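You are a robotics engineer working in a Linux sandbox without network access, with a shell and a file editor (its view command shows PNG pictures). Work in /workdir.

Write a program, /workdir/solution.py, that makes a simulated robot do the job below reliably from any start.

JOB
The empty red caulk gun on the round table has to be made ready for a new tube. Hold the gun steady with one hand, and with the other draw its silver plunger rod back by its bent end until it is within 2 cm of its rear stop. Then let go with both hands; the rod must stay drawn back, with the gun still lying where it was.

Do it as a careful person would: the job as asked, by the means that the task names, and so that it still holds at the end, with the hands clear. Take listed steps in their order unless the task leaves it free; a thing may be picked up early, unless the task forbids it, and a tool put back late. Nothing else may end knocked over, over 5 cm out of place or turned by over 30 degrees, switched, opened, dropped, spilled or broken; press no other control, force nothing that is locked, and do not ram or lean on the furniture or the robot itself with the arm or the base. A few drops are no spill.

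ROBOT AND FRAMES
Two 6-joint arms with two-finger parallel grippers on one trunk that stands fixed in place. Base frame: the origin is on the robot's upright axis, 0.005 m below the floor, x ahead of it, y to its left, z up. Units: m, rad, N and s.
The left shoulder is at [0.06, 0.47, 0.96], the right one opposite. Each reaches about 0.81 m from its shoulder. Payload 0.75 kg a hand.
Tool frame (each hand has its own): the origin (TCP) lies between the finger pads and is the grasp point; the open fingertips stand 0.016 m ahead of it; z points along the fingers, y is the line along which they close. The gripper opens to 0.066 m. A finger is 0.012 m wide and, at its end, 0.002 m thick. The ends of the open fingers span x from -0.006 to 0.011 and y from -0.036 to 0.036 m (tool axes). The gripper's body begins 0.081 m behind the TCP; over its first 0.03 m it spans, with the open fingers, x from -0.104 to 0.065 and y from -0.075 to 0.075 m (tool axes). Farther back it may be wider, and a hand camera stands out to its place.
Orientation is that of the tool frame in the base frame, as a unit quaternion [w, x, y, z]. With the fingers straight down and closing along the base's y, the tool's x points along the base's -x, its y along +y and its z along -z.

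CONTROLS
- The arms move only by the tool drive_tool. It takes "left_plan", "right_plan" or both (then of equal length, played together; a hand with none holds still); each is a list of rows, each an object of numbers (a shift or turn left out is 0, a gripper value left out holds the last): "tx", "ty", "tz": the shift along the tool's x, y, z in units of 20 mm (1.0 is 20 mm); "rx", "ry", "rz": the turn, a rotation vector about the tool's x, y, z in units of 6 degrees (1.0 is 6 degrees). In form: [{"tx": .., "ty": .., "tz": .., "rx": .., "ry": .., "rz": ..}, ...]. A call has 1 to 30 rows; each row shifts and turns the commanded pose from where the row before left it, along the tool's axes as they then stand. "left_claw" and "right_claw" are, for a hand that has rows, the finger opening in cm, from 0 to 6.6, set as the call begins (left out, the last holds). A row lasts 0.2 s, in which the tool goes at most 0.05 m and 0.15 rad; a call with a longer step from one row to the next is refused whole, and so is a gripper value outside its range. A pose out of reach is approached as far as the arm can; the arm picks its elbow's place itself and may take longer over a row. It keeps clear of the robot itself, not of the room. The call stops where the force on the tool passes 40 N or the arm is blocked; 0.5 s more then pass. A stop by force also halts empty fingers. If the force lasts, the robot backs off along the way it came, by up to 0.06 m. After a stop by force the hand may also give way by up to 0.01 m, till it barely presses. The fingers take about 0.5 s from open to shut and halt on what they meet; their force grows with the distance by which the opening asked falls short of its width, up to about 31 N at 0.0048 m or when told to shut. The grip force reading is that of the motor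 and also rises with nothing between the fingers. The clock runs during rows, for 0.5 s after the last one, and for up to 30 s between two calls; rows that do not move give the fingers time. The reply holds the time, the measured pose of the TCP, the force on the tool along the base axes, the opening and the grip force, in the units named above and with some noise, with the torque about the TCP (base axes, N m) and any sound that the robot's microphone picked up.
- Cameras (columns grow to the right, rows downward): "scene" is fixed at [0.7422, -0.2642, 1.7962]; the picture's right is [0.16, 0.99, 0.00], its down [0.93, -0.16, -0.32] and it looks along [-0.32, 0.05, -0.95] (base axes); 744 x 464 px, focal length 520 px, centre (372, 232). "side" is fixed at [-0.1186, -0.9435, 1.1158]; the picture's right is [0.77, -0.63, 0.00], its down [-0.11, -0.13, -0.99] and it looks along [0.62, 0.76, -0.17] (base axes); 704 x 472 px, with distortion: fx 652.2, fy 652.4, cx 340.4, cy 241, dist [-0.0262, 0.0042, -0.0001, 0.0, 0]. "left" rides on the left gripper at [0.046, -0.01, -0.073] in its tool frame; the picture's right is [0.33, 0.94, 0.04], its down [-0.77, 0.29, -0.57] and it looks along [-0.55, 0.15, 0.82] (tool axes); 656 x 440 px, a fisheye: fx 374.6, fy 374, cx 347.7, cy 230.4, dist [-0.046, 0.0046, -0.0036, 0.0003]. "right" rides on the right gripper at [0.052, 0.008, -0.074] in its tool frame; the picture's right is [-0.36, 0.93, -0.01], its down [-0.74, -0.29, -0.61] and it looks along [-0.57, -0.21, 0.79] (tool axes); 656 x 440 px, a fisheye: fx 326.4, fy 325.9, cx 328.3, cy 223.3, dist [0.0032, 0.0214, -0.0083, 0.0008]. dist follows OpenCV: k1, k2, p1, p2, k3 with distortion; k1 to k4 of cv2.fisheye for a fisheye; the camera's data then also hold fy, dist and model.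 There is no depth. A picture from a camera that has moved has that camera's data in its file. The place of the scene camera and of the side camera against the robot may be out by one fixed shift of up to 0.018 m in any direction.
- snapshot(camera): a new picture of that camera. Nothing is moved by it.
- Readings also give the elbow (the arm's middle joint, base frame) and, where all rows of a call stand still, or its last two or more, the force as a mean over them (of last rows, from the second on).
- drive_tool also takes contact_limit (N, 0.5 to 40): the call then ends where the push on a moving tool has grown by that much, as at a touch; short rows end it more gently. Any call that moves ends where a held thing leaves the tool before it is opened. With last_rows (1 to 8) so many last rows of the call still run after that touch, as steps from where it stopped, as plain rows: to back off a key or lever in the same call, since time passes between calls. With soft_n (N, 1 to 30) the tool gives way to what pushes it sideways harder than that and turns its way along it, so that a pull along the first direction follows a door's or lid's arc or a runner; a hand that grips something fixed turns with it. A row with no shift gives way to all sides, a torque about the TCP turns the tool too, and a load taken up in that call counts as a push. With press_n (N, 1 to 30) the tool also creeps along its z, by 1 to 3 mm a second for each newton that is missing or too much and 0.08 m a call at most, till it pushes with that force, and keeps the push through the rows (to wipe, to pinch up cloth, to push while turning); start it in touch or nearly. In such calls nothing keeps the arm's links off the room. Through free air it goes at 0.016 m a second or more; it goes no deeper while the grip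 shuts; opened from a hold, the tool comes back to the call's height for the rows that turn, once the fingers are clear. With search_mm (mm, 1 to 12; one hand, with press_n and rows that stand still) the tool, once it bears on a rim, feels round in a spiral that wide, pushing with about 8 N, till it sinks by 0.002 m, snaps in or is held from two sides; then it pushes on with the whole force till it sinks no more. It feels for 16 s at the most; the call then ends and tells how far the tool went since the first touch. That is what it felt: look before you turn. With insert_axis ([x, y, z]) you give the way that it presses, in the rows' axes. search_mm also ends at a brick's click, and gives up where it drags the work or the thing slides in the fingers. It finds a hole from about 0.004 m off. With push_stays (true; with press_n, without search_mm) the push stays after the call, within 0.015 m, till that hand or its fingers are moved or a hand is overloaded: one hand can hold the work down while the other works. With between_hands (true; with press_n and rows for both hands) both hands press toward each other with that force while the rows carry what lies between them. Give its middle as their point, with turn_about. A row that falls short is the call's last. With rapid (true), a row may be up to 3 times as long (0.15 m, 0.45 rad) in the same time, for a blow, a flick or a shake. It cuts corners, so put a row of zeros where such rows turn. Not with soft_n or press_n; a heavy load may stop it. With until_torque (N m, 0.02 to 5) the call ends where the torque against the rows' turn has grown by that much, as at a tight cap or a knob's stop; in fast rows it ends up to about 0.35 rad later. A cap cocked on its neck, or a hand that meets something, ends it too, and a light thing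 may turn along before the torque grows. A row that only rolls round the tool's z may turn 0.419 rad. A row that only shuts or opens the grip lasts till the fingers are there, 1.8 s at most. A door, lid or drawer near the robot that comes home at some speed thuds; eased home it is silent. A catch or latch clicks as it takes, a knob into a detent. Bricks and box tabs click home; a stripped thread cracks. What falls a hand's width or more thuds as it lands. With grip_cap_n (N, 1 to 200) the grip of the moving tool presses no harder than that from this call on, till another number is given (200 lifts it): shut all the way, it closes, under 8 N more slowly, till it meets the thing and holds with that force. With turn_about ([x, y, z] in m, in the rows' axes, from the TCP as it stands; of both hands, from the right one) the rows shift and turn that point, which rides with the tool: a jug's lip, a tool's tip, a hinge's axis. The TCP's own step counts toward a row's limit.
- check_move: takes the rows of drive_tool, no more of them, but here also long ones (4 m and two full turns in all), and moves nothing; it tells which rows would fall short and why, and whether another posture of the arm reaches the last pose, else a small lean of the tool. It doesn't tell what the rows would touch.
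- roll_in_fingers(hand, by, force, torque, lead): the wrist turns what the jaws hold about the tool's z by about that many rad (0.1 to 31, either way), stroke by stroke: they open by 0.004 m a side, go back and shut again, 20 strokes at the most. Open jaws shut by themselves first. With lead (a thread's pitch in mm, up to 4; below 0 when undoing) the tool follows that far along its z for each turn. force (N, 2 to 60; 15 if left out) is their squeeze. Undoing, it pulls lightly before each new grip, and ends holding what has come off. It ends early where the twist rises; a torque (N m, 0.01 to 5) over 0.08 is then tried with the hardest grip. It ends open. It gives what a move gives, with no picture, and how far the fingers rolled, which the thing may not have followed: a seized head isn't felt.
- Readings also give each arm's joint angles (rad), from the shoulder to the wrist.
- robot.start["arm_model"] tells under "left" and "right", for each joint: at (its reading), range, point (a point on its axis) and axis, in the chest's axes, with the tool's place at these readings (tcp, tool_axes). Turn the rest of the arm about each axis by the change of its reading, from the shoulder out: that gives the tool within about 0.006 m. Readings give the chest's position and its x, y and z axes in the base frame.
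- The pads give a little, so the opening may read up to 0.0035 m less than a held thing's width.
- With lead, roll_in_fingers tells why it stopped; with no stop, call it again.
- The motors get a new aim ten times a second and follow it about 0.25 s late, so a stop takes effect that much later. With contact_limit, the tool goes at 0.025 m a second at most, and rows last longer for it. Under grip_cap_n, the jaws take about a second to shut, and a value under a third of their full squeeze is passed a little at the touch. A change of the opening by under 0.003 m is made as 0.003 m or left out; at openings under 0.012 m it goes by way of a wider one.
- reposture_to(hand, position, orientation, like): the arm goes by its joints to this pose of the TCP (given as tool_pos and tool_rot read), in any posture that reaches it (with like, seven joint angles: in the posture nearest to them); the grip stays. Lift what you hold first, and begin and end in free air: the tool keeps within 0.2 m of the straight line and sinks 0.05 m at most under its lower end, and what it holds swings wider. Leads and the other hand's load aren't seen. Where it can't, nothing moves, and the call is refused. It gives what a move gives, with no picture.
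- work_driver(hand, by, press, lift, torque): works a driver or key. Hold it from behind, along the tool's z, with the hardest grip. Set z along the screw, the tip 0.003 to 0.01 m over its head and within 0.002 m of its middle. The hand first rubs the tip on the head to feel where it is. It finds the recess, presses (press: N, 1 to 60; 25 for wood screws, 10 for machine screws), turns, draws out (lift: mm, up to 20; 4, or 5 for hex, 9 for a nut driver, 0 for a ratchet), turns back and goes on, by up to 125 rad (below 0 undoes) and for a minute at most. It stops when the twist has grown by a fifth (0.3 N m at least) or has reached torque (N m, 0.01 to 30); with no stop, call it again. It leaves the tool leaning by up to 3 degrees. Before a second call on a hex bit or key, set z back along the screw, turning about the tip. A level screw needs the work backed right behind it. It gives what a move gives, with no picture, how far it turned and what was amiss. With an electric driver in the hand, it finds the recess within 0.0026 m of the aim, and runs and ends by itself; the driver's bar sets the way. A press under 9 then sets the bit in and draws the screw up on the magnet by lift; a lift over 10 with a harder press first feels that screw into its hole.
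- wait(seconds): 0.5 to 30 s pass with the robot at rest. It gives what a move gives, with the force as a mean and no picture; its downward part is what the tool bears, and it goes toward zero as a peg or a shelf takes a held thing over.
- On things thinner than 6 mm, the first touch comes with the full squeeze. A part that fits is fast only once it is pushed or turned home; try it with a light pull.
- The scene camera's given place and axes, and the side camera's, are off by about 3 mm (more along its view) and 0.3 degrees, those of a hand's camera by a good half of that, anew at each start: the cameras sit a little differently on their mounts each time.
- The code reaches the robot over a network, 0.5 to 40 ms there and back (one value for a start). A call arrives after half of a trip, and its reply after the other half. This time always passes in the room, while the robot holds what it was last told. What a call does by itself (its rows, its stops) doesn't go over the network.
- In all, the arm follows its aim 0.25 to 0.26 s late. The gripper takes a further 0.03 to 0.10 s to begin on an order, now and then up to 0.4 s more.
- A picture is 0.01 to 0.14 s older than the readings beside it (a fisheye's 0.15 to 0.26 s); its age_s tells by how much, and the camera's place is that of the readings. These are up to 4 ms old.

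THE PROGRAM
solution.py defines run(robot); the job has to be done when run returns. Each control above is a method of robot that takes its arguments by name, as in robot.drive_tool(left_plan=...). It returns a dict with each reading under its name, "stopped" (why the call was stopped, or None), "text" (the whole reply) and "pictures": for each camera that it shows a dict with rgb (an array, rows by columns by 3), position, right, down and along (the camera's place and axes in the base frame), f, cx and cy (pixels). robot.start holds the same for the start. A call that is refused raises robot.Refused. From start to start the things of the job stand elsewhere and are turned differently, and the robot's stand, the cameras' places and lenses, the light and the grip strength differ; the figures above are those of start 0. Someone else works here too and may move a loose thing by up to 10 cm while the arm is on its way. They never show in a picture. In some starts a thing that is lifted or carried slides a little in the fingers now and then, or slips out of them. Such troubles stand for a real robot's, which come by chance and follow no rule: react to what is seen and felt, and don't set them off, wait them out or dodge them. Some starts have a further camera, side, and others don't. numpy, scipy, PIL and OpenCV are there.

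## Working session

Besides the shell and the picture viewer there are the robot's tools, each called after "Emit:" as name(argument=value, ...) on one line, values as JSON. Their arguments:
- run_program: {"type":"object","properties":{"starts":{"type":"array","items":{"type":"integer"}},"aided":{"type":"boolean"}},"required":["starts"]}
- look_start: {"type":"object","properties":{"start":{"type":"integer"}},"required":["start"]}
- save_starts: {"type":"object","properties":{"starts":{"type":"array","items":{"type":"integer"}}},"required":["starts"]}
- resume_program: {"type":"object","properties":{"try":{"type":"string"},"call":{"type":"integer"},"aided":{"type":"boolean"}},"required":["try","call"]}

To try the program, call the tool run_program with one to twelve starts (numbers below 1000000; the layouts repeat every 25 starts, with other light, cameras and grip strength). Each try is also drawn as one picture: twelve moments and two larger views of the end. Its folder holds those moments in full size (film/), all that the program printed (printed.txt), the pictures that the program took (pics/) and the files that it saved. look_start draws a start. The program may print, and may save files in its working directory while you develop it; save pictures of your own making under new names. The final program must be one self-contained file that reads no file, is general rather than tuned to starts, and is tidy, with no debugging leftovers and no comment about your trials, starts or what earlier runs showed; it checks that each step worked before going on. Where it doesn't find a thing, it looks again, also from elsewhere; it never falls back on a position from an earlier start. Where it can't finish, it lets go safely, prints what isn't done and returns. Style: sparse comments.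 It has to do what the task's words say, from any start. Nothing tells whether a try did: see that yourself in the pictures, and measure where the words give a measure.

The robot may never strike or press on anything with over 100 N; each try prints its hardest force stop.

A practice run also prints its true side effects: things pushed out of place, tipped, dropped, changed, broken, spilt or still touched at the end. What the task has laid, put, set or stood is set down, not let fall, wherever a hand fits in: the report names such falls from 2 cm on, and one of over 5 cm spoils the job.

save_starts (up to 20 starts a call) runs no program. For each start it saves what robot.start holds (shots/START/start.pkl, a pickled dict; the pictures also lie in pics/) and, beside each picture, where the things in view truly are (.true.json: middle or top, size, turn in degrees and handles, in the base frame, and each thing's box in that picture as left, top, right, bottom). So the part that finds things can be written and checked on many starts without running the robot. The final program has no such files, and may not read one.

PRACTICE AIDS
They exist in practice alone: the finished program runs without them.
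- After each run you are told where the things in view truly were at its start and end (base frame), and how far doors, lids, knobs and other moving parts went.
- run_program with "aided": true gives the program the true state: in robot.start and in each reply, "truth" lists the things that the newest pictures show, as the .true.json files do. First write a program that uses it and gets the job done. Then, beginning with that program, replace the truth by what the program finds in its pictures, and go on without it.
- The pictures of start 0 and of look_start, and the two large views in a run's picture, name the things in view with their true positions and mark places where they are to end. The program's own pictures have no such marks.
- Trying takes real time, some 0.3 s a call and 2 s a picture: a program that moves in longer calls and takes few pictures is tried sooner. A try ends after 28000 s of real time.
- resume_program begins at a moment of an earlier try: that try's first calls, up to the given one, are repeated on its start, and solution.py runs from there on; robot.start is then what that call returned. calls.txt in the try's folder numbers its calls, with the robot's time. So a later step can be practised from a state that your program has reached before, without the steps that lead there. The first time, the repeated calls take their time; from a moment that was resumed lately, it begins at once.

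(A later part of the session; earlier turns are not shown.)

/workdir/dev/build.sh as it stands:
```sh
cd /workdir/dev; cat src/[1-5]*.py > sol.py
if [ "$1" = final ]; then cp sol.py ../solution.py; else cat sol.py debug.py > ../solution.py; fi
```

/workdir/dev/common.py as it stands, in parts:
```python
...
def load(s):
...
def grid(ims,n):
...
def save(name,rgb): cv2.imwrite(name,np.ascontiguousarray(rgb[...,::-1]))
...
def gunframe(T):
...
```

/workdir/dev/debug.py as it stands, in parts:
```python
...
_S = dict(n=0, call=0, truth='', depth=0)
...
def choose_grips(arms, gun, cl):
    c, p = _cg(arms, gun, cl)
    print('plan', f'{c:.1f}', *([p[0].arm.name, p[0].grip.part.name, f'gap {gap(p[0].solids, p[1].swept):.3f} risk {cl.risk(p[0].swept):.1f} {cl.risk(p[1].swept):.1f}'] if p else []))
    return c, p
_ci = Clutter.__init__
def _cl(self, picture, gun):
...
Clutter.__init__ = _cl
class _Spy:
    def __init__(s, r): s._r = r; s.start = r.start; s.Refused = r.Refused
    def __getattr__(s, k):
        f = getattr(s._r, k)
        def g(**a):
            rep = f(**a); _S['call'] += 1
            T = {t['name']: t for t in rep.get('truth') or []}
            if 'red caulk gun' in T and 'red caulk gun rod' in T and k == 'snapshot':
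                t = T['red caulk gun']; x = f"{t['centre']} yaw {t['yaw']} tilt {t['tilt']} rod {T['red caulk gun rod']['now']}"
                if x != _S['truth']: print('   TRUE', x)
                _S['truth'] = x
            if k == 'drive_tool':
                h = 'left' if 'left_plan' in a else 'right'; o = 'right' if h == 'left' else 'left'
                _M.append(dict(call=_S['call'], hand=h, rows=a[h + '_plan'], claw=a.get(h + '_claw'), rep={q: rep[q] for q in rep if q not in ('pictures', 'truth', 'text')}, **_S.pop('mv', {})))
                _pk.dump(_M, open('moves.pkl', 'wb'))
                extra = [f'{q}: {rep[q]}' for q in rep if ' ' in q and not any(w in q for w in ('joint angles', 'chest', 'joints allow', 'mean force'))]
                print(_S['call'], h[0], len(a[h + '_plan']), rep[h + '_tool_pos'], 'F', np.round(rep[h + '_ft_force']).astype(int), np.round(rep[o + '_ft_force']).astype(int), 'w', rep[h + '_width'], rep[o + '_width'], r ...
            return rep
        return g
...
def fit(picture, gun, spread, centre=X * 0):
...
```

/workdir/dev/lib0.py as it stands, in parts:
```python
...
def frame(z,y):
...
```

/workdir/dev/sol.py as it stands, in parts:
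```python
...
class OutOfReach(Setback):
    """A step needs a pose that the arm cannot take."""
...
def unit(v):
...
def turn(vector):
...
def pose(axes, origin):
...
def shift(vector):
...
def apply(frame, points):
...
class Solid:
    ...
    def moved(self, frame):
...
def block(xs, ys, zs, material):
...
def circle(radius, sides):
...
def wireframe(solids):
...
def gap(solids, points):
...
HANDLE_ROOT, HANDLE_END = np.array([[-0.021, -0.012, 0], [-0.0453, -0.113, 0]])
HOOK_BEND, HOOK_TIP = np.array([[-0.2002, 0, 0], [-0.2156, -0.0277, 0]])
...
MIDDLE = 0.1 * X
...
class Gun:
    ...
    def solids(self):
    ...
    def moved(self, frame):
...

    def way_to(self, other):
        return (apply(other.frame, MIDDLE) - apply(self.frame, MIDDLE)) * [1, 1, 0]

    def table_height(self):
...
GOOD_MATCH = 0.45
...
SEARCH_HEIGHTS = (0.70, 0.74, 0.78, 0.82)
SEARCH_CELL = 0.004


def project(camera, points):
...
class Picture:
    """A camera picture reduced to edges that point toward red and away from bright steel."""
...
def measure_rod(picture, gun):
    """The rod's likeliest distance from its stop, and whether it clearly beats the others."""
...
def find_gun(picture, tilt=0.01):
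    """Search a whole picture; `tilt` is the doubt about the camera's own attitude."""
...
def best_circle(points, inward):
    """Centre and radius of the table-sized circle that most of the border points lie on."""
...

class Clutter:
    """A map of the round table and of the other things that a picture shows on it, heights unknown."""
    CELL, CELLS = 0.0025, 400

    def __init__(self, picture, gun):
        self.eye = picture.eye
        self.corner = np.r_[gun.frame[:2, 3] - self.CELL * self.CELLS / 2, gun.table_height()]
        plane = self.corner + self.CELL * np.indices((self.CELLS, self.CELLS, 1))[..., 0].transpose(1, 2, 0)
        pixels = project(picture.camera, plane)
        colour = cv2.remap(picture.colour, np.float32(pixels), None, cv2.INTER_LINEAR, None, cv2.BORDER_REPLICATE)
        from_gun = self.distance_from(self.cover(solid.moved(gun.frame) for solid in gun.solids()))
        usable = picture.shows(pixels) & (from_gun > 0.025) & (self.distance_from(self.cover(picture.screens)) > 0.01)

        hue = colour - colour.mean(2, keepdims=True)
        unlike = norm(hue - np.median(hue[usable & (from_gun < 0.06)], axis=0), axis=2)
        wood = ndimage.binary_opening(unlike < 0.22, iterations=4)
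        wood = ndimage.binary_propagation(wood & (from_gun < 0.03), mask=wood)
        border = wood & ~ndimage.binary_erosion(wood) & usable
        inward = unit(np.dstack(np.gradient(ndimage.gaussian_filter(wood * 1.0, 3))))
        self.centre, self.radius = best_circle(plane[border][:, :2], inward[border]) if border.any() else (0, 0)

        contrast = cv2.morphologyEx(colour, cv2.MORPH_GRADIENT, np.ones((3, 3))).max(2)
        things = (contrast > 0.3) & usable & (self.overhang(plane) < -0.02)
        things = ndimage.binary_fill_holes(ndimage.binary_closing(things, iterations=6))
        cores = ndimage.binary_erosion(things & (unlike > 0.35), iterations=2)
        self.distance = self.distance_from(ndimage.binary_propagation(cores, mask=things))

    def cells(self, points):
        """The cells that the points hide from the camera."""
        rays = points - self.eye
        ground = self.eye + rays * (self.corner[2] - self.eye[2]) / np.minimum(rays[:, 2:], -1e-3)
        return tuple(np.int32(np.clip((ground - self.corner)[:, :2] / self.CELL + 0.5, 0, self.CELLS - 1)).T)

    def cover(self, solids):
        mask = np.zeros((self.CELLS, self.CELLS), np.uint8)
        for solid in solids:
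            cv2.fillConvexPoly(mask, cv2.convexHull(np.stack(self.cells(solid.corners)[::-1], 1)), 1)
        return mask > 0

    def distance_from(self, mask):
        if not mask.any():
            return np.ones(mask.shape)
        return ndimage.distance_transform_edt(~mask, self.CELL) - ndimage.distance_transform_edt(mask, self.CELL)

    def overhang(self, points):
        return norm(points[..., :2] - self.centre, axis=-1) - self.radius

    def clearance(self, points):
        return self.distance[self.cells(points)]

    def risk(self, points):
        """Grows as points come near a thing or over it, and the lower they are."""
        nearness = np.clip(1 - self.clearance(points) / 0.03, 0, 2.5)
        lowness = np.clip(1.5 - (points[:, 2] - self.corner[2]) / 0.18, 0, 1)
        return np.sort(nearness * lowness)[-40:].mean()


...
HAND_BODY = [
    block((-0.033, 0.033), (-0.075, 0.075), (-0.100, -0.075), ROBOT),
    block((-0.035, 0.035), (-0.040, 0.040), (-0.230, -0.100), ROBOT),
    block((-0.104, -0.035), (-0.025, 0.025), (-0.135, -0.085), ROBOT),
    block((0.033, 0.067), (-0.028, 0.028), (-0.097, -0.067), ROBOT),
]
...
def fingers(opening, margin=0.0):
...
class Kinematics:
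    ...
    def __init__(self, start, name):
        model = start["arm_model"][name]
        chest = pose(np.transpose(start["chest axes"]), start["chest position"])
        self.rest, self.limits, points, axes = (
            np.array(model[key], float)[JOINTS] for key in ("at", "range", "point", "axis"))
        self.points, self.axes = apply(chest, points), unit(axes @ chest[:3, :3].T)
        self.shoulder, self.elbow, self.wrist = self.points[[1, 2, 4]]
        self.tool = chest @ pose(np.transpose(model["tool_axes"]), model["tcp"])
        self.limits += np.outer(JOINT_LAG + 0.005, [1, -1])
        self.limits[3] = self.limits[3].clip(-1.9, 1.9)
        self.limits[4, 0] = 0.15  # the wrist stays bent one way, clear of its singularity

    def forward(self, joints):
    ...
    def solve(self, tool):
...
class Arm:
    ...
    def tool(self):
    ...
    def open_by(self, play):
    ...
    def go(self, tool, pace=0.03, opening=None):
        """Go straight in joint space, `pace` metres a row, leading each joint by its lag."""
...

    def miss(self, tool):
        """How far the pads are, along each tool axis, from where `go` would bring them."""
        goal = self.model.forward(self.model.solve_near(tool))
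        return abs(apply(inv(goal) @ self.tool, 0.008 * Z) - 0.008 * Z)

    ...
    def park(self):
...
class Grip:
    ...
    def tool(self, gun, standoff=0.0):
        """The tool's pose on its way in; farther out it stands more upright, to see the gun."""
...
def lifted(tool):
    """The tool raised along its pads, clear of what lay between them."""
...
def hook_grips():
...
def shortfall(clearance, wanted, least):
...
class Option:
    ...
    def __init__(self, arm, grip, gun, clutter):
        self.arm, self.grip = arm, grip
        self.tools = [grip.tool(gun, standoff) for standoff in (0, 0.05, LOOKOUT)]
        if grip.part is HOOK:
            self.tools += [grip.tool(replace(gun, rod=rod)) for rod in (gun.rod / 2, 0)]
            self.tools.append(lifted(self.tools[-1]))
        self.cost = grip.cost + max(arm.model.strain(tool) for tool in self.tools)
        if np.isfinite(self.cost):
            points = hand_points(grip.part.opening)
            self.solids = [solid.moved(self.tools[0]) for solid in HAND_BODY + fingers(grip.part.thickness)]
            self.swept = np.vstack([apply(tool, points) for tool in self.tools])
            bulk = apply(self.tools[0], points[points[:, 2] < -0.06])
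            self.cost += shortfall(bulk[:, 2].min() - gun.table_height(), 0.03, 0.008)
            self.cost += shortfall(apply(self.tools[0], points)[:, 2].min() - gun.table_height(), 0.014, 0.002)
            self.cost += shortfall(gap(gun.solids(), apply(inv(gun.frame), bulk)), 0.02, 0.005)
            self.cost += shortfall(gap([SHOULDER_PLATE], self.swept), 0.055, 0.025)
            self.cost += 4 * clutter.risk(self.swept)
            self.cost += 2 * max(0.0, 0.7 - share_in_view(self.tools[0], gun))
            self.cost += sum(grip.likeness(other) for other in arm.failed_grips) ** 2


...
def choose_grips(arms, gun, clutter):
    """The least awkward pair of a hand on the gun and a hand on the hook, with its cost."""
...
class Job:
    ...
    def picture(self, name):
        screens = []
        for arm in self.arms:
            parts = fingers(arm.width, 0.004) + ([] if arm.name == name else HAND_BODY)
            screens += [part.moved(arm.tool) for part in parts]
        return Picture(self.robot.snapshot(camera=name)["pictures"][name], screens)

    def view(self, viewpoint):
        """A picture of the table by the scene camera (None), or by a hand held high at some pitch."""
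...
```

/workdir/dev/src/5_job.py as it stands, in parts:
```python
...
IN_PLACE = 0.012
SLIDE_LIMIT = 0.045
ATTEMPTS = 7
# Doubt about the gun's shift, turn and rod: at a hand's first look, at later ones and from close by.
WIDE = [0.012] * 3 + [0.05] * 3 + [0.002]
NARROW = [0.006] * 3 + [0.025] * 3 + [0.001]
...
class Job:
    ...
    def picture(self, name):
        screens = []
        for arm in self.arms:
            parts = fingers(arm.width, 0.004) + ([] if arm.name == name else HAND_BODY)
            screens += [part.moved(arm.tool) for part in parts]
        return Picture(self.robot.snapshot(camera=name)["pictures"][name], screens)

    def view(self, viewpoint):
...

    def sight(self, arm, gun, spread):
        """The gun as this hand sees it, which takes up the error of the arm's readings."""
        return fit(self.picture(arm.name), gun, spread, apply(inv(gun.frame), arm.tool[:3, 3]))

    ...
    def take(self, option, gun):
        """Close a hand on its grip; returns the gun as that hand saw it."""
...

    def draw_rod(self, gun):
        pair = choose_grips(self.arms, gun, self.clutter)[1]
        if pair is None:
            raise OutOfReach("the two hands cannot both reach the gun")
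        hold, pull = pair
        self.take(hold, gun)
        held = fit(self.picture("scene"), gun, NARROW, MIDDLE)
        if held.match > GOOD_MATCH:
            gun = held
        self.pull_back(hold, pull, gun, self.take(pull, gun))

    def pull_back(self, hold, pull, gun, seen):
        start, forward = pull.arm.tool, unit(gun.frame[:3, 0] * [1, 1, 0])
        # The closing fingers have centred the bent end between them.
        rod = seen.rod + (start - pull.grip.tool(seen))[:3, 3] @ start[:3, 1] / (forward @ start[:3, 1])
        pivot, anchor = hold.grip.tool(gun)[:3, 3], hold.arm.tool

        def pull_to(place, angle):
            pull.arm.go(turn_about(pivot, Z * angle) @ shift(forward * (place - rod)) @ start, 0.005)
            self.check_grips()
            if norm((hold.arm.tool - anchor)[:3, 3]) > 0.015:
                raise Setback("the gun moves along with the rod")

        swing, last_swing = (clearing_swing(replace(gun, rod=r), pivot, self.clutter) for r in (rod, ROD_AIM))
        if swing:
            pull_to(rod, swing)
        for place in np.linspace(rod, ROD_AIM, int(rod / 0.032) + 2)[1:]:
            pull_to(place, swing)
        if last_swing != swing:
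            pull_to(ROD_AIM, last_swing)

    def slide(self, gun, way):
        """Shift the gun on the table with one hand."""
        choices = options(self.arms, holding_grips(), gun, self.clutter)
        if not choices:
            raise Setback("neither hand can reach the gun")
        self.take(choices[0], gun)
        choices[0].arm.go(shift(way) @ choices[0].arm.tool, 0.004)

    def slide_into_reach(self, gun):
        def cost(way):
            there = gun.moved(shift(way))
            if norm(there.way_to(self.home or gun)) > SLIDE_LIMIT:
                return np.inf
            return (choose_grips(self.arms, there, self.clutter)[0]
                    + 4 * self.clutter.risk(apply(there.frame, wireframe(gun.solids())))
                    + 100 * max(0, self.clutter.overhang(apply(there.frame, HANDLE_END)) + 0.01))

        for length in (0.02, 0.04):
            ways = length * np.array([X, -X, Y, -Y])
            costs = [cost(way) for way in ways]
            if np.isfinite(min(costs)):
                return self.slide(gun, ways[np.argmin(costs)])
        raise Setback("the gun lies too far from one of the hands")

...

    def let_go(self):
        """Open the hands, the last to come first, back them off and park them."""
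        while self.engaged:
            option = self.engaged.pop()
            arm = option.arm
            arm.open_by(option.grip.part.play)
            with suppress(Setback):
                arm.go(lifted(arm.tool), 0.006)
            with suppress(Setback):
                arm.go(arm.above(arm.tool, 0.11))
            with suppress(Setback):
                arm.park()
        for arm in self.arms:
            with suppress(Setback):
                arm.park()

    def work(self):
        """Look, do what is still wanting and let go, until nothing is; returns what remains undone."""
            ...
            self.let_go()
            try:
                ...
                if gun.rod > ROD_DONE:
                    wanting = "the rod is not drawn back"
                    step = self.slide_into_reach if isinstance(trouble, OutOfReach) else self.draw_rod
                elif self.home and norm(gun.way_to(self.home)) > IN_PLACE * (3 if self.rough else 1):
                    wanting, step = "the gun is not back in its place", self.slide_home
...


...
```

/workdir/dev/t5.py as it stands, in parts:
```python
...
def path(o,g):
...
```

```bash
cd /workdir/dev; cat > t20.py <<'E'
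import sys,json,pickle,numpy as np,cv2
from sol import *
import common
np.set_printoptions(precision=3,suppress=True,linewidth=200)
st,T=common.load(19)
class R: start=st
arms=[Arm(R,n,dict(st)) for n in('left','right')]
m=arms[1].model
print(m.limits.T, norm(m.elbow-m.shoulder),norm(m.wrist-m.elbow),norm(m.tool[:3,3]-m.wrist))
print(np.array(st['arm_model']['right']['range']).T)
g=Gun(pose(*common.gunframe(T)),0.12)
for gr in hook_grips():
    t=gr.tool(replace(g,rod=0.003))
    if abs(t[2,1])<0.01 and t[0,0]<0 and t[0,2]>0.3:
        ts=[gr.tool(g,s) for s in (0,0.05,.12)]+[t,lifted(t)]
        print(np.degrees(np.arccos(-t[2,2])).round(),[m.solve(x) is not None for x in ts], m.solve(t), norm(apply(t@inv(m.tool),m.wrist)-m.shoulder).round(3), apply(t,HAND_BODY[3].corners)[:,2].min().round(3))
E
python t20.py; cd ../runs; ls -d *start19 *start44 *start69 *start119 *start219 *start244 2>/dev/null; python - <<'E'
import cv2,numpy as np,glob,json,sys
sys.path.insert(0,'/workdir/dev'); import common
rows=[]
for r in sorted(glob.glob('*start219')+glob.glob('*start244')+glob.glob('*start119')):
    fs=sorted(glob.glob(r+'/pics/*_scene.png')); row=[]
    for f in (fs[1],fs[-1]):
        c=json.load(open(f[:-3]+'json')); P=np.stack(np.meshgrid(np.arange(.5,.9,.0012),np.arange(-.45,-.05,.0012),[.76],indexing='ij'),-1)[:,:,0]
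        row.append(cv2.remap(cv2.imread(f),np.float32(common.project(c,P)),None,1))
    rows.append(np.vstack(row))
cv2.imwrite('/workdir/dev/v.png',np.hstack(rows))
E
```

```text
[[-3.046 -1.791  0.05  -1.9    0.15  -3.045]
 [ 3.046  1.198  3.092  1.9    2.189  3.045]] 0.30581675886059617 0.30003074842422406 0.19972385936587556
[[-3.054 -1.815  0.     0.035 -3.054 -1.833 -3.054]
 [ 3.054  1.222  0.     3.107  3.054  2.199  3.054]]
60.0 [False, True, True, False, True] None 0.545 0.744
54.0 [True, True, True, True, True] [ 0.374  1.094  1.032 -1.075  0.172  1.179] 0.554 0.755
48.0 [True, True, True, True, True] [ 0.369  1.109  0.936 -0.476  0.3    0.581] 0.565 0.765
42.0 [True, True, True, True, True] [ 0.365  1.148  0.8   -0.258  0.483  0.363] 0.578 0.775
36.0 [True, True, True, False, True] None 0.594 0.785
30.0 [True, True, True, False, False] None 0.611 0.795
24.0 [False, True, True, False, False] None 0.63 0.805
18.0 [False, False, True, False, False] None 0.649 0.814
006_start19
009_start69
011_start69
014_start119
019_start19
020_start219
022_start244
```

View /workdir/dev/v.png

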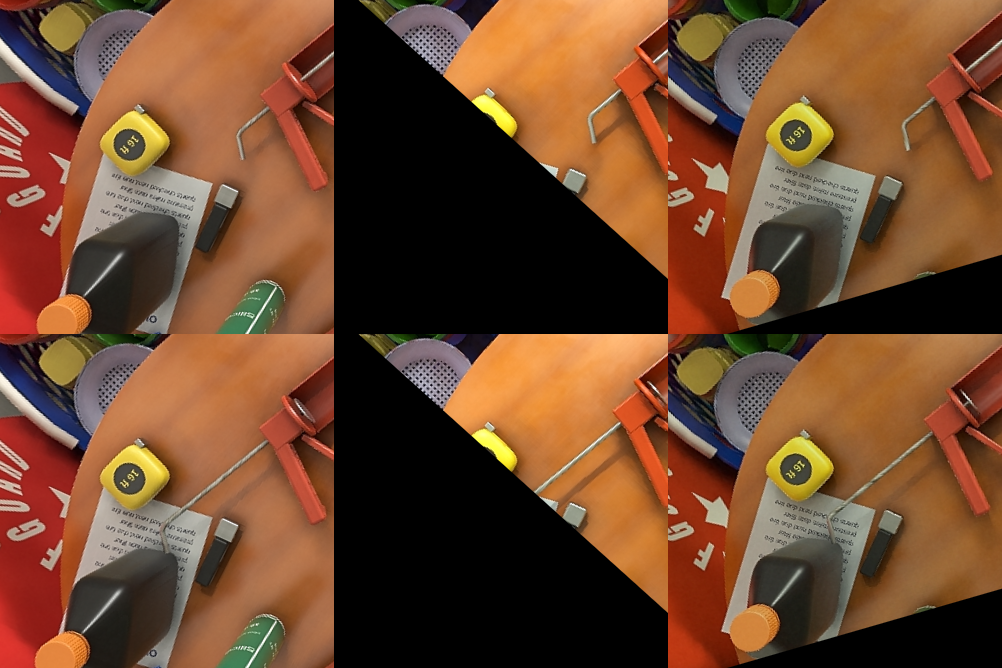

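Emit:
save_starts(starts=[1019,1044,1069,1094,1119,1144,1169,1194,1023,1048,1073,1098,1123,1148,1173,1198,1021,1046,1071,1096])

```text
shots/1019: start.pkl, pics/000_scene.true.json, pics/000_right.true.json, pics/000_left.true.json, pics/000_side.true.json
shots/1044: start.pkl, pics/000_scene.true.json, pics/000_right.true.json, pics/000_left.true.json, pics/000_side.true.json
shots/1069: start.pkl, pics/000_scene.true.json, pics/000_right.true.json, pics/000_left.true.json, pics/000_side.true.json
shots/1094: start.pkl, pics/000_scene.true.json, pics/000_right.true.json, pics/000_left.true.json, pics/000_side.true.json
shots/1119: start.pkl, pics/000_scene.true.json, pics/000_right.true.json, pics/000_left.true.json, pics/000_side.true.json
shots/1144: start.pkl, pics/000_scene.true.json, pics/000_right.true.json, pics/000_left.true.json, pics/000_side.true.json
shots/1169: start.pkl, pics/000_scene.true.json, pics/000_right.true.json, pics/000_left.true.json, pics/000_side.true.json
shots/1194: start.pkl, pics/000_scene.true.json, pics/000_right.true.json, pics/000_left.true.json, pics/000_side.true.json
shots/1023: start.pkl, pics/000_scene.true.json, pics/000_right.true.json, pics/000_left.true.json, pics/000_side.true.json
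shots/1048: start.pkl, pics/000_scene.true.json, pics/000_right.true.json, pics/000_left.true.json, pics/000_side.true.json
shots/1073: start.pkl, pics/000_scene.true.json, pics/000_right.true.json, pics/000_left.true.json, pics/000_side.true.json
shots/1098: start.pkl, pics/000_scene.true.json, pics/000_right.true.json, pics/000_left.true.json, pics/000_side.true.json
shots/1123: start.pkl, pics/000_scene.true.json, pics/000_right.true.json, pics/000_left.true.json, pics/000_side.true.json
shots/1148: start.pkl, pics/000_scene.true.json, pics/000_right.true.json, pics/000_left.true.json, pics/000_side.true.json
shots/1173: start.pkl, pics/000_scene.true.json, pics/000_right.true.json, pics/000_left.true.json, pics/000_side.true.json
shots/1198: start.pkl, pics/000_scene.true.json, pics/000_right.true.json, pics/000_left.true.json, pics/000_side.true.json
shots/1021: start.pkl, pics/000_scene.true.json, pics/000_right.true.json, pics/000_left.true.json, pics/000_side.true.json
shots/1046: start.pkl, pics/000_scene.true.json, pics/000_right.true.json, pics/000_left.true.json, pics/000_side.true.json
shots/1071: start.pkl, pics/000_scene.true.json, pics/000_right.true.json, pics/000_left.true.json, pics/000_side.true.json
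shots/1096: start.pkl, pics/000_scene.true.json, pics/000_right.true.json, pics/000_left.true.json, pics/000_side.true.json
```

```bash
cd /workdir/dev; cat > t21.py <<'E'
import numpy as np,cv2,common
from sol import *
ims=[]
for s in [1019,1044,1069,1094,1119,1144,1169,1194,1023,1048,1073,1098,1123,1148,1173,1198,1021,1046,1071,1096]:
    st,T=common.load(s); c=st['pictures']['scene']
    P=np.stack(np.meshgrid(np.arange(.35,.9,.0024),np.arange(-.5,.1,.0024),[.76],indexing='ij'),-1)[:,:,0]
    im=cv2.remap(c['rgb'],np.float32(common.project(c,P)),None,1)
    g=Gun(pose(*common.gunframe(common.load(s%25)[1])),0)
    q=(apply(g.frame,[X*0,HOOK_BEND,HOOK_TIP])[:,:2]-[.35,-.5])/.0024
    cv2.polylines(im,[np.int32(q[:,::-1])],False,(0,255,255),1)
    cv2.putText(im,str(s),(3,15),0,.5,(255,255,0),1); ims.append(im)
common.save('v.png',common.grid(ims,5))
E
python t21.py
```

```text
(no output)
```

View /workdir/dev/v.png

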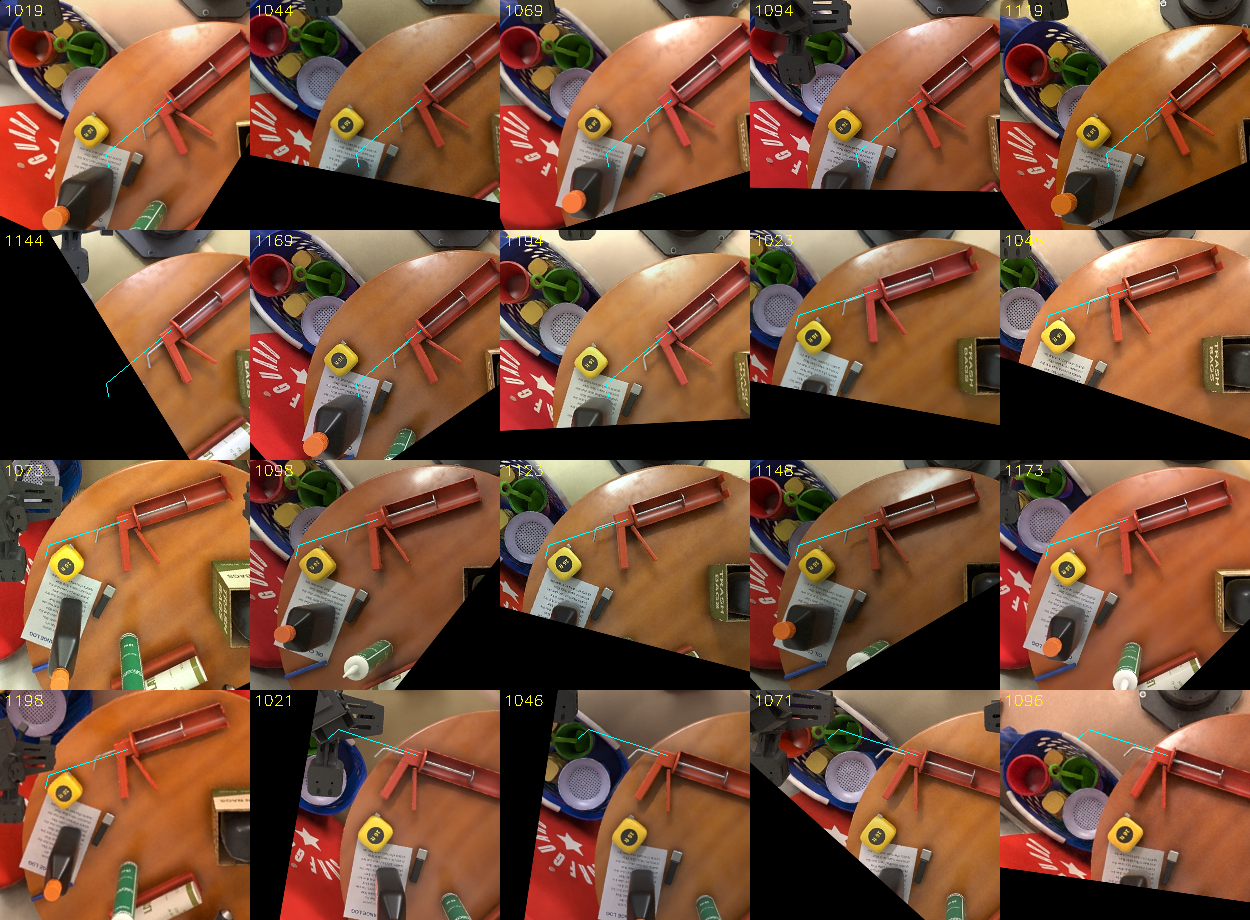

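```bash
cd /workdir/dev; cp -r src src_bak2; cp ../solution.py final_v1.py; python - <<'E'
import re
p='src/2_vision.py'
import glob
p=glob.glob('src/2_*.py')[0]
s=open(p).read()
i=s.index('class Clutter:')
tail=s[i:]
new='''class Clutter:
    """A map of the round table and of the other things that pictures show on it, heights unknown."""
    CELL, CELLS = 0.0025, 400

    def __init__(self, picture, gun):
        self.gun = gun
        self.corner = np.r_[gun.frame[:2, 3] - self.CELL * self.CELLS / 2, gun.table_height()]
        self.centre, self.radius = 0, 0
        self.views = []  # for each picture: its eye, the cells it shows and their distance from things
        self.add(picture, gun)

    def add(self, picture, gun):
        """Enter a picture, tied to the map by the gun as it shows there."""
        to_map = self.gun.frame @ inv(gun.frame)
        eye = apply(to_map, picture.eye)
        plane = self.corner + self.CELL * np.indices((self.CELLS, self.CELLS, 1))[..., 0].transpose(1, 2, 0)
        pixels = project(picture.camera, apply(inv(to_map), plane))
        colour = cv2.remap(picture.colour, np.float32(pixels), None, cv2.INTER_LINEAR, None, cv2.BORDER_REPLICATE)
        from_gun = self.distance_from(self.cover(eye, gun.solids(), self.gun.frame))
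        shown = picture.shows(pixels) & (self.distance_from(self.cover(eye, picture.screens, to_map)) > 0.01)
        usable = shown & (from_gun > 0.025)

        hue = colour - colour.mean(2, keepdims=True)
        unlike = norm(hue - np.median(hue[usable & (from_gun < 0.06)], axis=0), axis=2)
        wood = ndimage.binary_opening(unlike < 0.22, iterations=4)
        wood = ndimage.binary_propagation(wood & (from_gun < 0.03), mask=wood)
        border = wood & ~ndimage.binary_erosion(wood) & usable
        if border.any() and not self.radius:
            inward = unit(np.dstack(np.gradient(ndimage.gaussian_filter(wood * 1.0, 3))))
            self.centre, self.radius = best_circle(plane[border][:, :2], inward[border])

        on_table = self.overhang(plane) < -0.02
        contrast = cv2.morphologyEx(colour, cv2.MORPH_GRADIENT, np.ones((3, 3))).max(2)
        things = ndimage.binary_fill_holes(ndimage.binary_closing((contrast > 0.3) & usable & on_table, iterations=6))
        cores = ndimage.binary_erosion(things & (unlike > 0.35), iterations=2)
        self.views.append((eye, self.distance_from(on_table & ~shown) > 0.02,
                           self.distance_from(ndimage.binary_propagation(cores, mask=things))))

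    def cells(self, eye, points):
        """The cells that the points hide from the eye."""
        rays = points - eye
        ground = eye + rays * (self.corner[2] - eye[2]) / np.minimum(rays[:, 2:], -1e-3)
        return tuple(np.int32(np.clip((ground - self.corner)[:, :2] / self.CELL + 0.5, 0, self.CELLS - 1)).T)

    def cover(self, eye, solids, frame):
        mask = np.zeros((self.CELLS, self.CELLS), np.uint8)
        for solid in solids:
            cells = self.cells(eye, apply(frame, solid.corners))
            cv2.fillConvexPoly(mask, cv2.convexHull(np.stack(cells[::-1], 1)), 1)
        return mask > 0

    def distance_from(self, mask):
        if not mask.any():
            return np.ones(mask.shape)
        return ndimage.distance_transform_edt(~mask, self.CELL) - ndimage.distance_transform_edt(mask, self.CELL)

    def overhang(self, points):
        return norm(points[..., :2] - self.centre, axis=-1) - self.radius

    def look_up(self, points):
        """For each picture and point: whether it shows there, and how far from things."""
        cells = [self.cells(eye, points) for eye, _, _ in self.views]
        return [np.array([view[k][c] for view, c in zip(self.views, cells)]) for k in (1, 2)]

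    def shows(self, points):
        return self.look_up(points)[0].any(0)

    def clearance(self, points):
        shown, distance = self.look_up(points)
        return np.where(shown, distance, distance.min(0)).max(0)

    def headroom(self, points):
        """The points' least distance from things, were these all of them low."""
        above = points[:, 2] - self.corner[2] - LOW_THING
        return np.hypot(np.maximum(self.clearance(points), 0) * self.shows(points), np.maximum(above, 0)).min()

    def risk(self, points):
        """Grows as points come near a thing or over it, and the lower they are."""
        nearness = np.clip(1 - self.clearance(points) / 0.03, 0, 2.5)
        lowness = np.clip(1.5 - (points[:, 2] - self.corner[2]) / 0.18, 0, 1)
        return np.sort(nearness * lowness)[-40:].mean()
'''
end=tail[tail.index('[-40:].mean()\n')+len('[-40:].mean()\n'):]
s=s[:i]+new+end
s=s.replace("SEARCH_CELL = 0.004\n","SEARCH_CELL = 0.004\nLOW_THING = 0.04\n")
open(p,'w').write(s)

p=glob.glob('src/4_*.py')[0]
s=open(p).read()
s=s.replace("""            self.cost += 4 * clutter.risk(self.swept)
""","""            self.headroom = clutter.headroom(self.swept[np.tile(points[:, 2] < -0.06, len(self.tools))])
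            self.cost += 4 * clutter.risk(self.swept) + 3 * shortfall(self.headroom, 0.025, 0)
""")
open(p,'w').write(s)
E
sh build.sh; cat > t22.py <<'E'
import sys,json,pickle,glob,time,numpy as np,cv2
from sol import *
import common
np.set_printoptions(precision=3,suppress=True,linewidth=200)
def cam(path):
    c=json.load(open(path+'.json')); c['rgb']=cv2.imread(path+'.png')[...,::-1].copy(); return c
st,T=common.load(19)
class R: start=st
arms=[Arm(R,n,dict(st)) for n in('left','right')]
def screens(tools):
    return [p.moved(t) for t in tools for p in fingers(0.066,0.004)+HAND_BODY]
if __name__=='__main__':
    out={}
    for d in sorted(glob.glob('/workdir/runs/02[0-3]_*')):
        s=int(d.split('start')[1]); f=sorted(glob.glob(d+'/pics/*_scene.png'))[1][:-4]
        c=cam(f); tools=[a.parking for a in arms]; p=Picture(c,screens(tools)); g=find_gun(p); g.rod=measure_rod(p,g)[0]
        out[s]=(c,tools,g.frame,g.rod)
    for s in [19,23,1019,1044,1069,1094,1119,1144,1169,1194,1023,1048,1073,1098,1123,1148,1173,1198,1021,1046,1071,1096]:
        st_,_=common.load(s); c=st_['pictures']['scene']; tools=[Arm(R,n,dict(st_)).tool for n in('left','right')]
        p=Picture(c,screens(tools)); g=find_gun(p); g.rod=measure_rod(p,g)[0]
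        out[s]=(c,tools,g.frame,g.rod)
    pickle.dump(out,open('surveys.pkl','wb'))
E
time python t22.py; cat > t23.py <<'E'
from t22 import *
S=pickle.load(open('surveys.pkl','rb'))
for s in sorted(S,key=lambda s:(s%25,s))[int(sys.argv[1])::2]:
    c,tools,f,r=S[s]; p=Picture(c,screens(tools)); g=Gun(f,r); cl=Clutter(p,g); t=time.time()
    cost,pair=choose_grips(arms,g,cl)
    ring=lambda rad: apply(g.frame,HOOK_BEND+np.c_[circle(rad,12),np.zeros(12)])
    print(f'{s%25:2d} {s:6d} {cost:5.1f}',*([pair[0].grip.part.name[:5],f'head {pair[0].headroom:.3f} {pair[1].headroom:.3f} lean {np.degrees(np.arccos(-pair[1].tools[0][2,2])):.0f}'] if pair else []),'unseen',(~cl.shows(ring(.04))).sum(),(~cl.shows(ring(.08))).sum(),f'{time.time()-t:.1f}s',flush=True)
E
OMP_NUM_THREADS=1 python t23.py 0 > a.txt & OMP_NUM_THREADS=1 python t23.py 1 > b.txt; wait; sort -n a.txt b.txt
```

```text
 0    200   2.8 handl head 0.201 0.071 lean 39 unseen 0 0 2.0s
 1    201   2.8 handl head 0.240 0.081 lean 41 unseen 0 0 3.3s
 2    202   2.4 handl head 0.231 0.076 lean 19 unseen 0 0 2.0s
 3    203   3.4 handl head 0.266 0.121 lean 39 unseen 0 0 3.8s
 3 880478   3.4 handl head 0.253 0.108 lean 37 unseen 0 0 3.5s
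 4    204   4.5 handl head 0.183 0.082 lean 37 unseen 0 0 4.0s
 4 833879   2.8 handl head 0.272 0.088 lean 36 unseen 0 0 3.7s
 5    205   2.0 handl head 0.245 0.104 lean 38 unseen 0 0 2.1s
 6    206   4.0 handl head 0.304 0.355 lean 38 unseen 0 0 4.0s
 6 354256   3.8 handl head 0.251 0.133 lean 34 unseen 0 0 3.5s
 7    207   3.5 handl head 0.235 0.117 lean 42 unseen 0 0 3.4s
 8    208   3.6 handl head 0.202 0.090 lean 44 unseen 0 0 3.6s
 9    209   9.7 rear  head 0.157 0.109 lean 31 unseen 0 0 1.8s
 9 533059   9.1 rear  head 0.162 0.108 lean 32 unseen 0 0 2.0s
10    210   4.3 rear  head 0.170 0.139 lean 36 unseen 0 0 2.1s
10 601635   4.8 rear  head 0.166 0.142 lean 33 unseen 0 0 2.2s
11    211   3.1 handl head 0.205 0.078 lean 39 unseen 0 0 2.7s
12    212   4.4 handl head 0.236 0.132 lean 33 unseen 0 0 3.0s
12 121187   3.7 handl head 0.233 0.131 lean 34 unseen 0 0 3.0s
13    213   2.7 handl head 0.238 0.078 lean 40 unseen 0 0 3.1s
14    214   inf unseen 0 0 1.7s
14 249664   7.5 rear  head 0.163 0.100 lean 28 unseen 0 0 1.9s
15    215   2.3 handl head 0.250 0.091 lean 29 unseen 0 0 2.0s
16    216   4.2 handl head 0.208 0.101 lean 36 unseen 0 0 3.8s
17    217   4.0 handl head 0.227 0.132 lean 38 unseen 0 0 2.3s
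17 957342   3.5 handl head 0.208 0.136 lean 39 unseen 0 0 3.3s
18    218   2.9 handl head 0.245 0.055 lean 18 unseen 0 0 2.2s
19     19  18.4 front head 0.078 0.004 lean 36 unseen 0 0 1.4s
19    219  12.3 front head 0.200 0.008 lean 41 unseen 12 9 1.2s
19    244  22.8 front head 0.194 0.000 lean 44 unseen 0 0 1.3s
19   1019  23.1 front head 0.125 0.000 lean 45 unseen 0 0 1.2s
19   1044  14.3 front head 0.197 0.012 lean 36 unseen 2 4 1.3s
19   1069  17.6 front head 0.204 0.008 lean 39 unseen 0 0 1.2s
19   1094  20.1 front head 0.190 0.003 lean 38 unseen 0 2 1.3s
19   1119  23.3 front head 0.210 0.000 lean 47 unseen 0 0 1.2s
19   1144  13.2 front head 0.204 0.000 lean 48 unseen 12 12 1.2s
19   1169  22.8 front head 0.189 0.000 lean 44 unseen 0 0 1.2s
19   1194  22.2 front head 0.204 0.000 lean 48 unseen 0 3 1.2s
19 649394  16.1 front head 0.205 0.000 lean 47 unseen 12 10 1.2s
20    220   2.5 handl head 0.223 0.056 lean 41 unseen 0 0 2.7s
21    221   0.8 front head 0.098 0.112 lean 2 unseen 0 0 1.9s
21   1021   2.3 front head 0.024 0.095 lean 1 unseen 0 0 1.8s
21   1046   3.6 front head 0.052 0.102 lean 3 unseen 0 0 1.5s
21   1071   2.0 front head 0.024 0.094 lean 3 unseen 0 0 1.8s
21   1096   0.8 front head 0.097 0.114 lean 2 unseen 0 0 1.8s
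21  97546   4.7 rear  head 0.175 0.068 lean 39 unseen 0 0 2.0s
22    222   5.0 rear  head 0.186 0.122 lean 38 unseen 0 0 2.0s
22 156722   5.7 rear  head 0.192 0.123 lean 35 unseen 0 0 1.9s
23     23   6.4 front head 0.194 0.062 lean 21 unseen 0 0 1.3s
23    223   6.0 front head 0.200 0.073 lean 23 unseen 0 0 1.5s
23   1023   6.2 front head 0.203 0.063 lean 21 unseen 0 0 1.6s
23   1048   6.3 front head 0.199 0.060 lean 25 unseen 0 0 1.3s
23   1073   8.4 front head 0.078 0.043 lean 17 unseen 2 0 1.6s
23   1098   6.1 front head 0.196 0.071 lean 18 unseen 0 0 1.2s
23   1123   6.3 front head 0.194 0.059 lean 24 unseen 0 0 1.5s
23   1148   5.7 front head 0.204 0.075 lean 17 unseen 0 0 1.2s
23   1173   6.6 front head 0.180 0.067 lean 22 unseen 0 0 1.2s
23   1198   7.2 front head 0.146 0.046 lean 18 unseen 6 0 1.7s
23  81623   6.1 front head 0.194 0.060 lean 24 unseen 0 2 1.1s
24    224   3.3 handl head 0.196 0.055 lean 39 unseen 0 0 3.8s
real	6m2.240s
user	8m9.428s
sys	0m21.908s
```

```bash
cd /workdir/dev; cat > t24.py <<'E'
from t22 import *
S=pickle.load(open('surveys.pkl','rb'))
def box(n):
    t=T[n]; h=np.array(t['size'])/2
    return [block(*[(-a,a) for a in h],0).moved(pose(turn(Z*np.radians(t['yaw'])),t['centre']))]
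true=pose(*common.gunframe(T))
for s in sorted(s for s in S if s%25==19)[int(sys.argv[1])::2]:
    c,tools,f,r=S[s]; p=Picture(c,screens(tools)); g=Gun(f,r); cl=Clutter(p,g)
    for L in (0.02,0.04):
        res=[]
        for k,w in enumerate(np.c_[circle(L,8),np.zeros(8)]):
            there=g.moved(shift(w)); cost,pair=choose_grips(arms,there,cl)
            if not pair: continue
            cost+=4*cl.risk(apply(there.frame,wireframe(g.solids())))+100*max(0,cl.overhang(apply(there.frame,HANDLE_END))+.01)
            sw=apply(true@inv(f),pair[1].swept)
            res.append((cost,f'{k*45:3d}: c{cost:4.1f} h{pair[1].headroom*1e3:2.0f} l{np.degrees(np.arccos(-pair[1].tools[0][2,2])):.0f} tape{gap(box("tape measure"),sw)*1e3:3.0f} bot{gap(box("motor oil bottle"),sw)*1e3:3.0f}'))
        print(f'{s:6d}',L,' | '.join(r[1] for r in sorted(res)[:3]),flush=True)
E
OMP_NUM_THREADS=1 python t24.py 0 > a.txt & OMP_NUM_THREADS=1 python t24.py 1 > b.txt; wait; sort -n a.txt b.txt
```

```text
    19 0.02 180: c12.9 h18 l26 tape  4 bot-32 | 225: c13.1 h13 l30 tape  3 bot-24 | 135: c14.0 h13 l30 tape 17 bot-15
    19 0.04 180: c10.7 h23 l24 tape  4 bot-13 | 225: c11.0 h23 l24 tape -2 bot-24 | 135: c13.3 h15 l36 tape 13 bot 22
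   219 0.02 180: c 8.0 h18 l35 tape  4 bot-23 | 225: c 8.2 h18 l35 tape  5 bot-27 | 135: c 8.9 h18 l35 tape 17 bot-15
   219 0.04 180: c 6.8 h28 l29 tape  4 bot-16 | 225: c 6.9 h22 l31 tape -1 bot-25 | 135: c 8.2 h21 l41 tape 14 bot 19
   244 0.02 180: c14.3 h19 l31 tape  4 bot-20 | 225: c15.4 h14 l32 tape  3 bot-26 | 135: c17.2 h 9 l37 tape 14 bot-11
   244 0.04 180: c12.6 h20 l31 tape  4 bot -1 | 225: c12.7 h22 l32 tape -2 bot-13 | 135: c14.9 h22 l37 tape 14 bot 22
  1019 0.02 180: c16.3 h22 l38 tape  3 bot 10 | 225: c17.6 h19 l38 tape  3 bot  2 | 135: c19.9 h 8 l44 tape  7 bot  8
  1019 0.04 180: c13.1 h18 l32 tape  4 bot -1 | 225: c13.2 h19 l33 tape -2 bot-14 | 135: c15.4 h20 l38 tape 14 bot 21
  1044 0.02 180: c11.2 h22 l30 tape  6 bot-26 | 225: c11.4 h22 l30 tape  7 bot-29 | 270: c13.8 h12 l36 tape 10 bot-32
  1044 0.04 180: c 9.9 h23 l30 tape  4 bot-16 | 225: c10.4 h24 l30 tape -2 bot-25 | 135: c11.6 h22 l30 tape 19 bot -2
  1069 0.02 180: c13.5 h18 l33 tape  4 bot-22 | 225: c13.5 h19 l33 tape  4 bot-26 | 135: c14.3 h18 l33 tape 17 bot-16
  1069 0.04 180: c12.0 h26 l29 tape  1 bot-19 | 225: c12.3 h21 l35 tape -1 bot-15 | 135: c12.9 h22 l39 tape 14 bot 20
  1094 0.02 180: c13.0 h18 l31 tape  4 bot-21 | 225: c13.2 h18 l31 tape  4 bot-24 | 135: c16.9 h 8 l37 tape 14 bot-12
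  1094 0.04 180: c12.0 h24 l27 tape -0 bot-18 | 225: c12.1 h19 l33 tape -2 bot-13 | 135: c13.1 h21 l37 tape 14 bot 22
  1119 0.02 180: c16.3 h21 l40 tape  3 bot  8 | 225: c17.5 h20 l40 tape  3 bot  1 | 135: c19.1 h 6 l40 tape 14 bot-13
  1119 0.04 180: c13.0 h19 l34 tape  5 bot -2 | 225: c13.1 h20 l36 tape -1 bot-15 | 135: c14.9 h20 l40 tape 14 bot 20
  1144 0.02 180: c 5.1 h14 l35 tape  4 bot-23 | 225: c 5.2 h14 l35 tape  5 bot-27 | 270: c 9.9 h 4 l41 tape  9 bot-28
  1144 0.04 180: c 3.0 h24 l29 tape  4 bot-16 | 225: c 3.1 h24 l29 tape -2 bot-25 | 135: c 6.0 h15 l35 tape 17 bot -2
  1169 0.02 225: c15.9 h13 l33 tape  3 bot-26 | 180: c16.1 h22 l37 tape  3 bot 10 | 135: c18.4 h 7 l37 tape 14 bot-11
  1169 0.04 225: c12.9 h20 l33 tape -2 bot-13 | 180: c12.9 h25 l27 tape -1 bot-18 | 135: c15.1 h20 l37 tape 14 bot 22
  1194 0.02 180: c14.0 h15 l35 tape  4 bot-23 | 225: c14.0 h15 l35 tape  5 bot-27 | 135: c18.8 h 4 l41 tape 14 bot-14
  1194 0.04 180: c12.1 h22 l31 tape  2 bot-21 | 225: c12.6 h26 l31 tape -1 bot-25 | 135: c14.3 h18 l41 tape 14 bot 19
649394 0.02 225: c 7.2 h14 l36 tape  4 bot-27 | 180: c 7.6 h14 l36 tape  4 bot-32 | 270: c 9.9 h10 l39 tape 10 bot-32
649394 0.04 225: c 4.0 h20 l33 tape -2 bot-26 | 180: c 4.6 h20 l33 tape  4 bot-19 | 270: c 8.6 h10 l39 tape  7 bot-29
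```

```bash
cd /workdir/dev; python - <<'E'
import glob
p='src/5_job.py'
s=open(p).read()
def rep(a,b):
    global s
    assert s.count(a)==1,a
    s=s.replace(a,b)
rep("SLIDE_LIMIT = 0.045\n","SLIDE_LIMIT = 0.045\nLEAST_HEADROOM = 0.016\nADVANCE = 0.028\n")
rep('''    def sight(self, arm, gun, spread):''','''    def look_behind(self, gun):
        """Fill in the map with a hand's view if it lacks the place where the bent end will come to lie."""
        place = apply(gun.frame, HOOK_BEND + circle(0.04, 12) @ [X, Y])
        if not self.clutter.shows(place).all():
            picture = self.view((0.3, min(self.arms, key=lambda arm: norm(arm.model.shoulder - place[0]))))
            found = find_gun(picture, 0.06)
            if found:
                self.clutter.add(picture, found)

    def sight(self, arm, gun, spread):''')
i=s.index("    def draw_rod(self, gun):"); j=s.index("    def pull_back(")
s=s[:i]+'''    def grips_after(self, gun, way):
        """The cost of working on the gun once it is slid by `way`, and the grips for that."""
        there = gun.moved(shift(way))
        if way.any() and norm(there.way_to(self.home or gun)) > SLIDE_LIMIT:
            return np.inf, None
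        cost, pair = choose_grips(self.arms, there, self.clutter)
        cost += 4 * self.clutter.risk(apply(there.frame, wireframe(gun.solids())))
        return cost + 100 * max(0, self.clutter.overhang(apply(there.frame, HANDLE_END)) + 0.01), pair

    def plan(self, gun):
        """The two grips, and the way by which the holding hand keeps the gun off things behind it."""
        cost, pair = self.grips_after(gun, X * 0)
        if pair is None:
            raise OutOfReach("the two hands cannot both reach the gun")
        if pair[1].headroom < LEAST_HEADROOM:
            other_cost, other_pair = self.grips_after(gun, ADVANCE * gun.forward())
            if other_cost < cost + 2:
                return *other_pair, ADVANCE * gun.forward()
        return *pair, X * 0

    def draw_rod(self, gun):
        hold, pull, way = self.plan(gun)
        self.take(hold, gun)
        hold.arm.shove(way)
        gun = gun.moved(shift(way))
        held = fit(self.picture("scene"), gun, NARROW, MIDDLE)
        if held.match > GOOD_MATCH:
            gun = held
        self.pull_back(hold, pull, gun, self.take(pull, gun))
        self.release()
        hold.arm.shove(-way)

'''+s[j:]
rep("pull.arm.tool, unit(gun.frame[:3, 0] * [1, 1, 0])","pull.arm.tool, gun.forward()")
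rep("choices[0].arm.go(shift(way) @ choices[0].arm.tool, 0.004)","choices[0].arm.shove(way)")
i=s.index("        def cost(way):"); j=s.index("        for length in (0.02, 0.04):")
s=s[:i]+s[j:]
rep("costs = [cost(way) for way in ways]","costs = [self.grips_after(gun, way)[0] for way in ways]")
i=s.index("    def let_go(self):"); j=s.index("        for arm in self.arms:\n            with suppress(Setback):\n                arm.park()\n\n    def work")
s=s[:i]+'''    def release(self):
        """Open the hand that came last, back it off and park it."""
        option = self.engaged.pop()
        arm = option.arm
        arm.open_by(option.grip.part.play)
        with suppress(Setback):
            arm.go(lifted(arm.tool), 0.006)
        with suppress(Setback):
            arm.go(arm.above(arm.tool, 0.11))
        with suppress(Setback):
            arm.park()

    def let_go(self):
        while self.engaged:
            self.release()
'''+s[j:]
rep('''                    wanting = "the rod is not drawn back"
''','''                    wanting = "the rod is not drawn back"
                    self.look_behind(gun)
''')
open(p,'w').write(s)

p=glob.glob('src/3_*.py')[0]; s=open(p).read()
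rep('''    def miss(self, tool):''','''    def shove(self, way):
        if way.any():
            self.go(shift(way) @ self.tool, 0.004)

    def miss(self, tool):''')
open(p,'w').write(s)
p=glob.glob('src/1_*.py')[0]; s=open(p).read()
rep('''    def way_to(self, other):''','''    def forward(self):
        return unit(self.frame[:3, 0] * [1, 1, 0])

    def way_to(self, other):''')
open(p,'w').write(s)

p='debug.py'; s=open(p).read()
i=s.index("_ci = Clutter.__init__"); j=s.index("class _Spy")
s=s[:i]+'''_ci = Clutter.add
def _cl(self, picture, gun):
    _ci(self, picture, gun)
    px = project(picture.camera, apply(gun.frame @ inv(self.gun.frame), self.corner + self.CELL * np.indices((self.CELLS, self.CELLS, 1))[..., 0].transpose(1, 2, 0)))
    im = cv2.remap(picture.camera['rgb'], np.float32(px), None, 1); m = self.views[-1][2] < 0; im[m] = im[m] * .4 + [0, 150, 150]
    m = ~self.views[-1][1]; im[m] = im[m] * .5 + [0, 0, 100]
    cv2.imwrite(f"clutter{_S['call']:03d}.jpg", im[..., ::-1])
Clutter.add = _cl
'''+s[j:]
s=s.replace("{cl.risk(p[1].swept):.1f}'","{cl.risk(p[1].swept):.1f} head {p[1].headroom:.3f} lean {np.degrees(np.arccos(-p[1].tools[0][2, 2])):.0f}'")
open(p,'w').write(s)
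E
sh build.sh; python -c "import sol"; python --version
```

```text
Python 3.13.15
```

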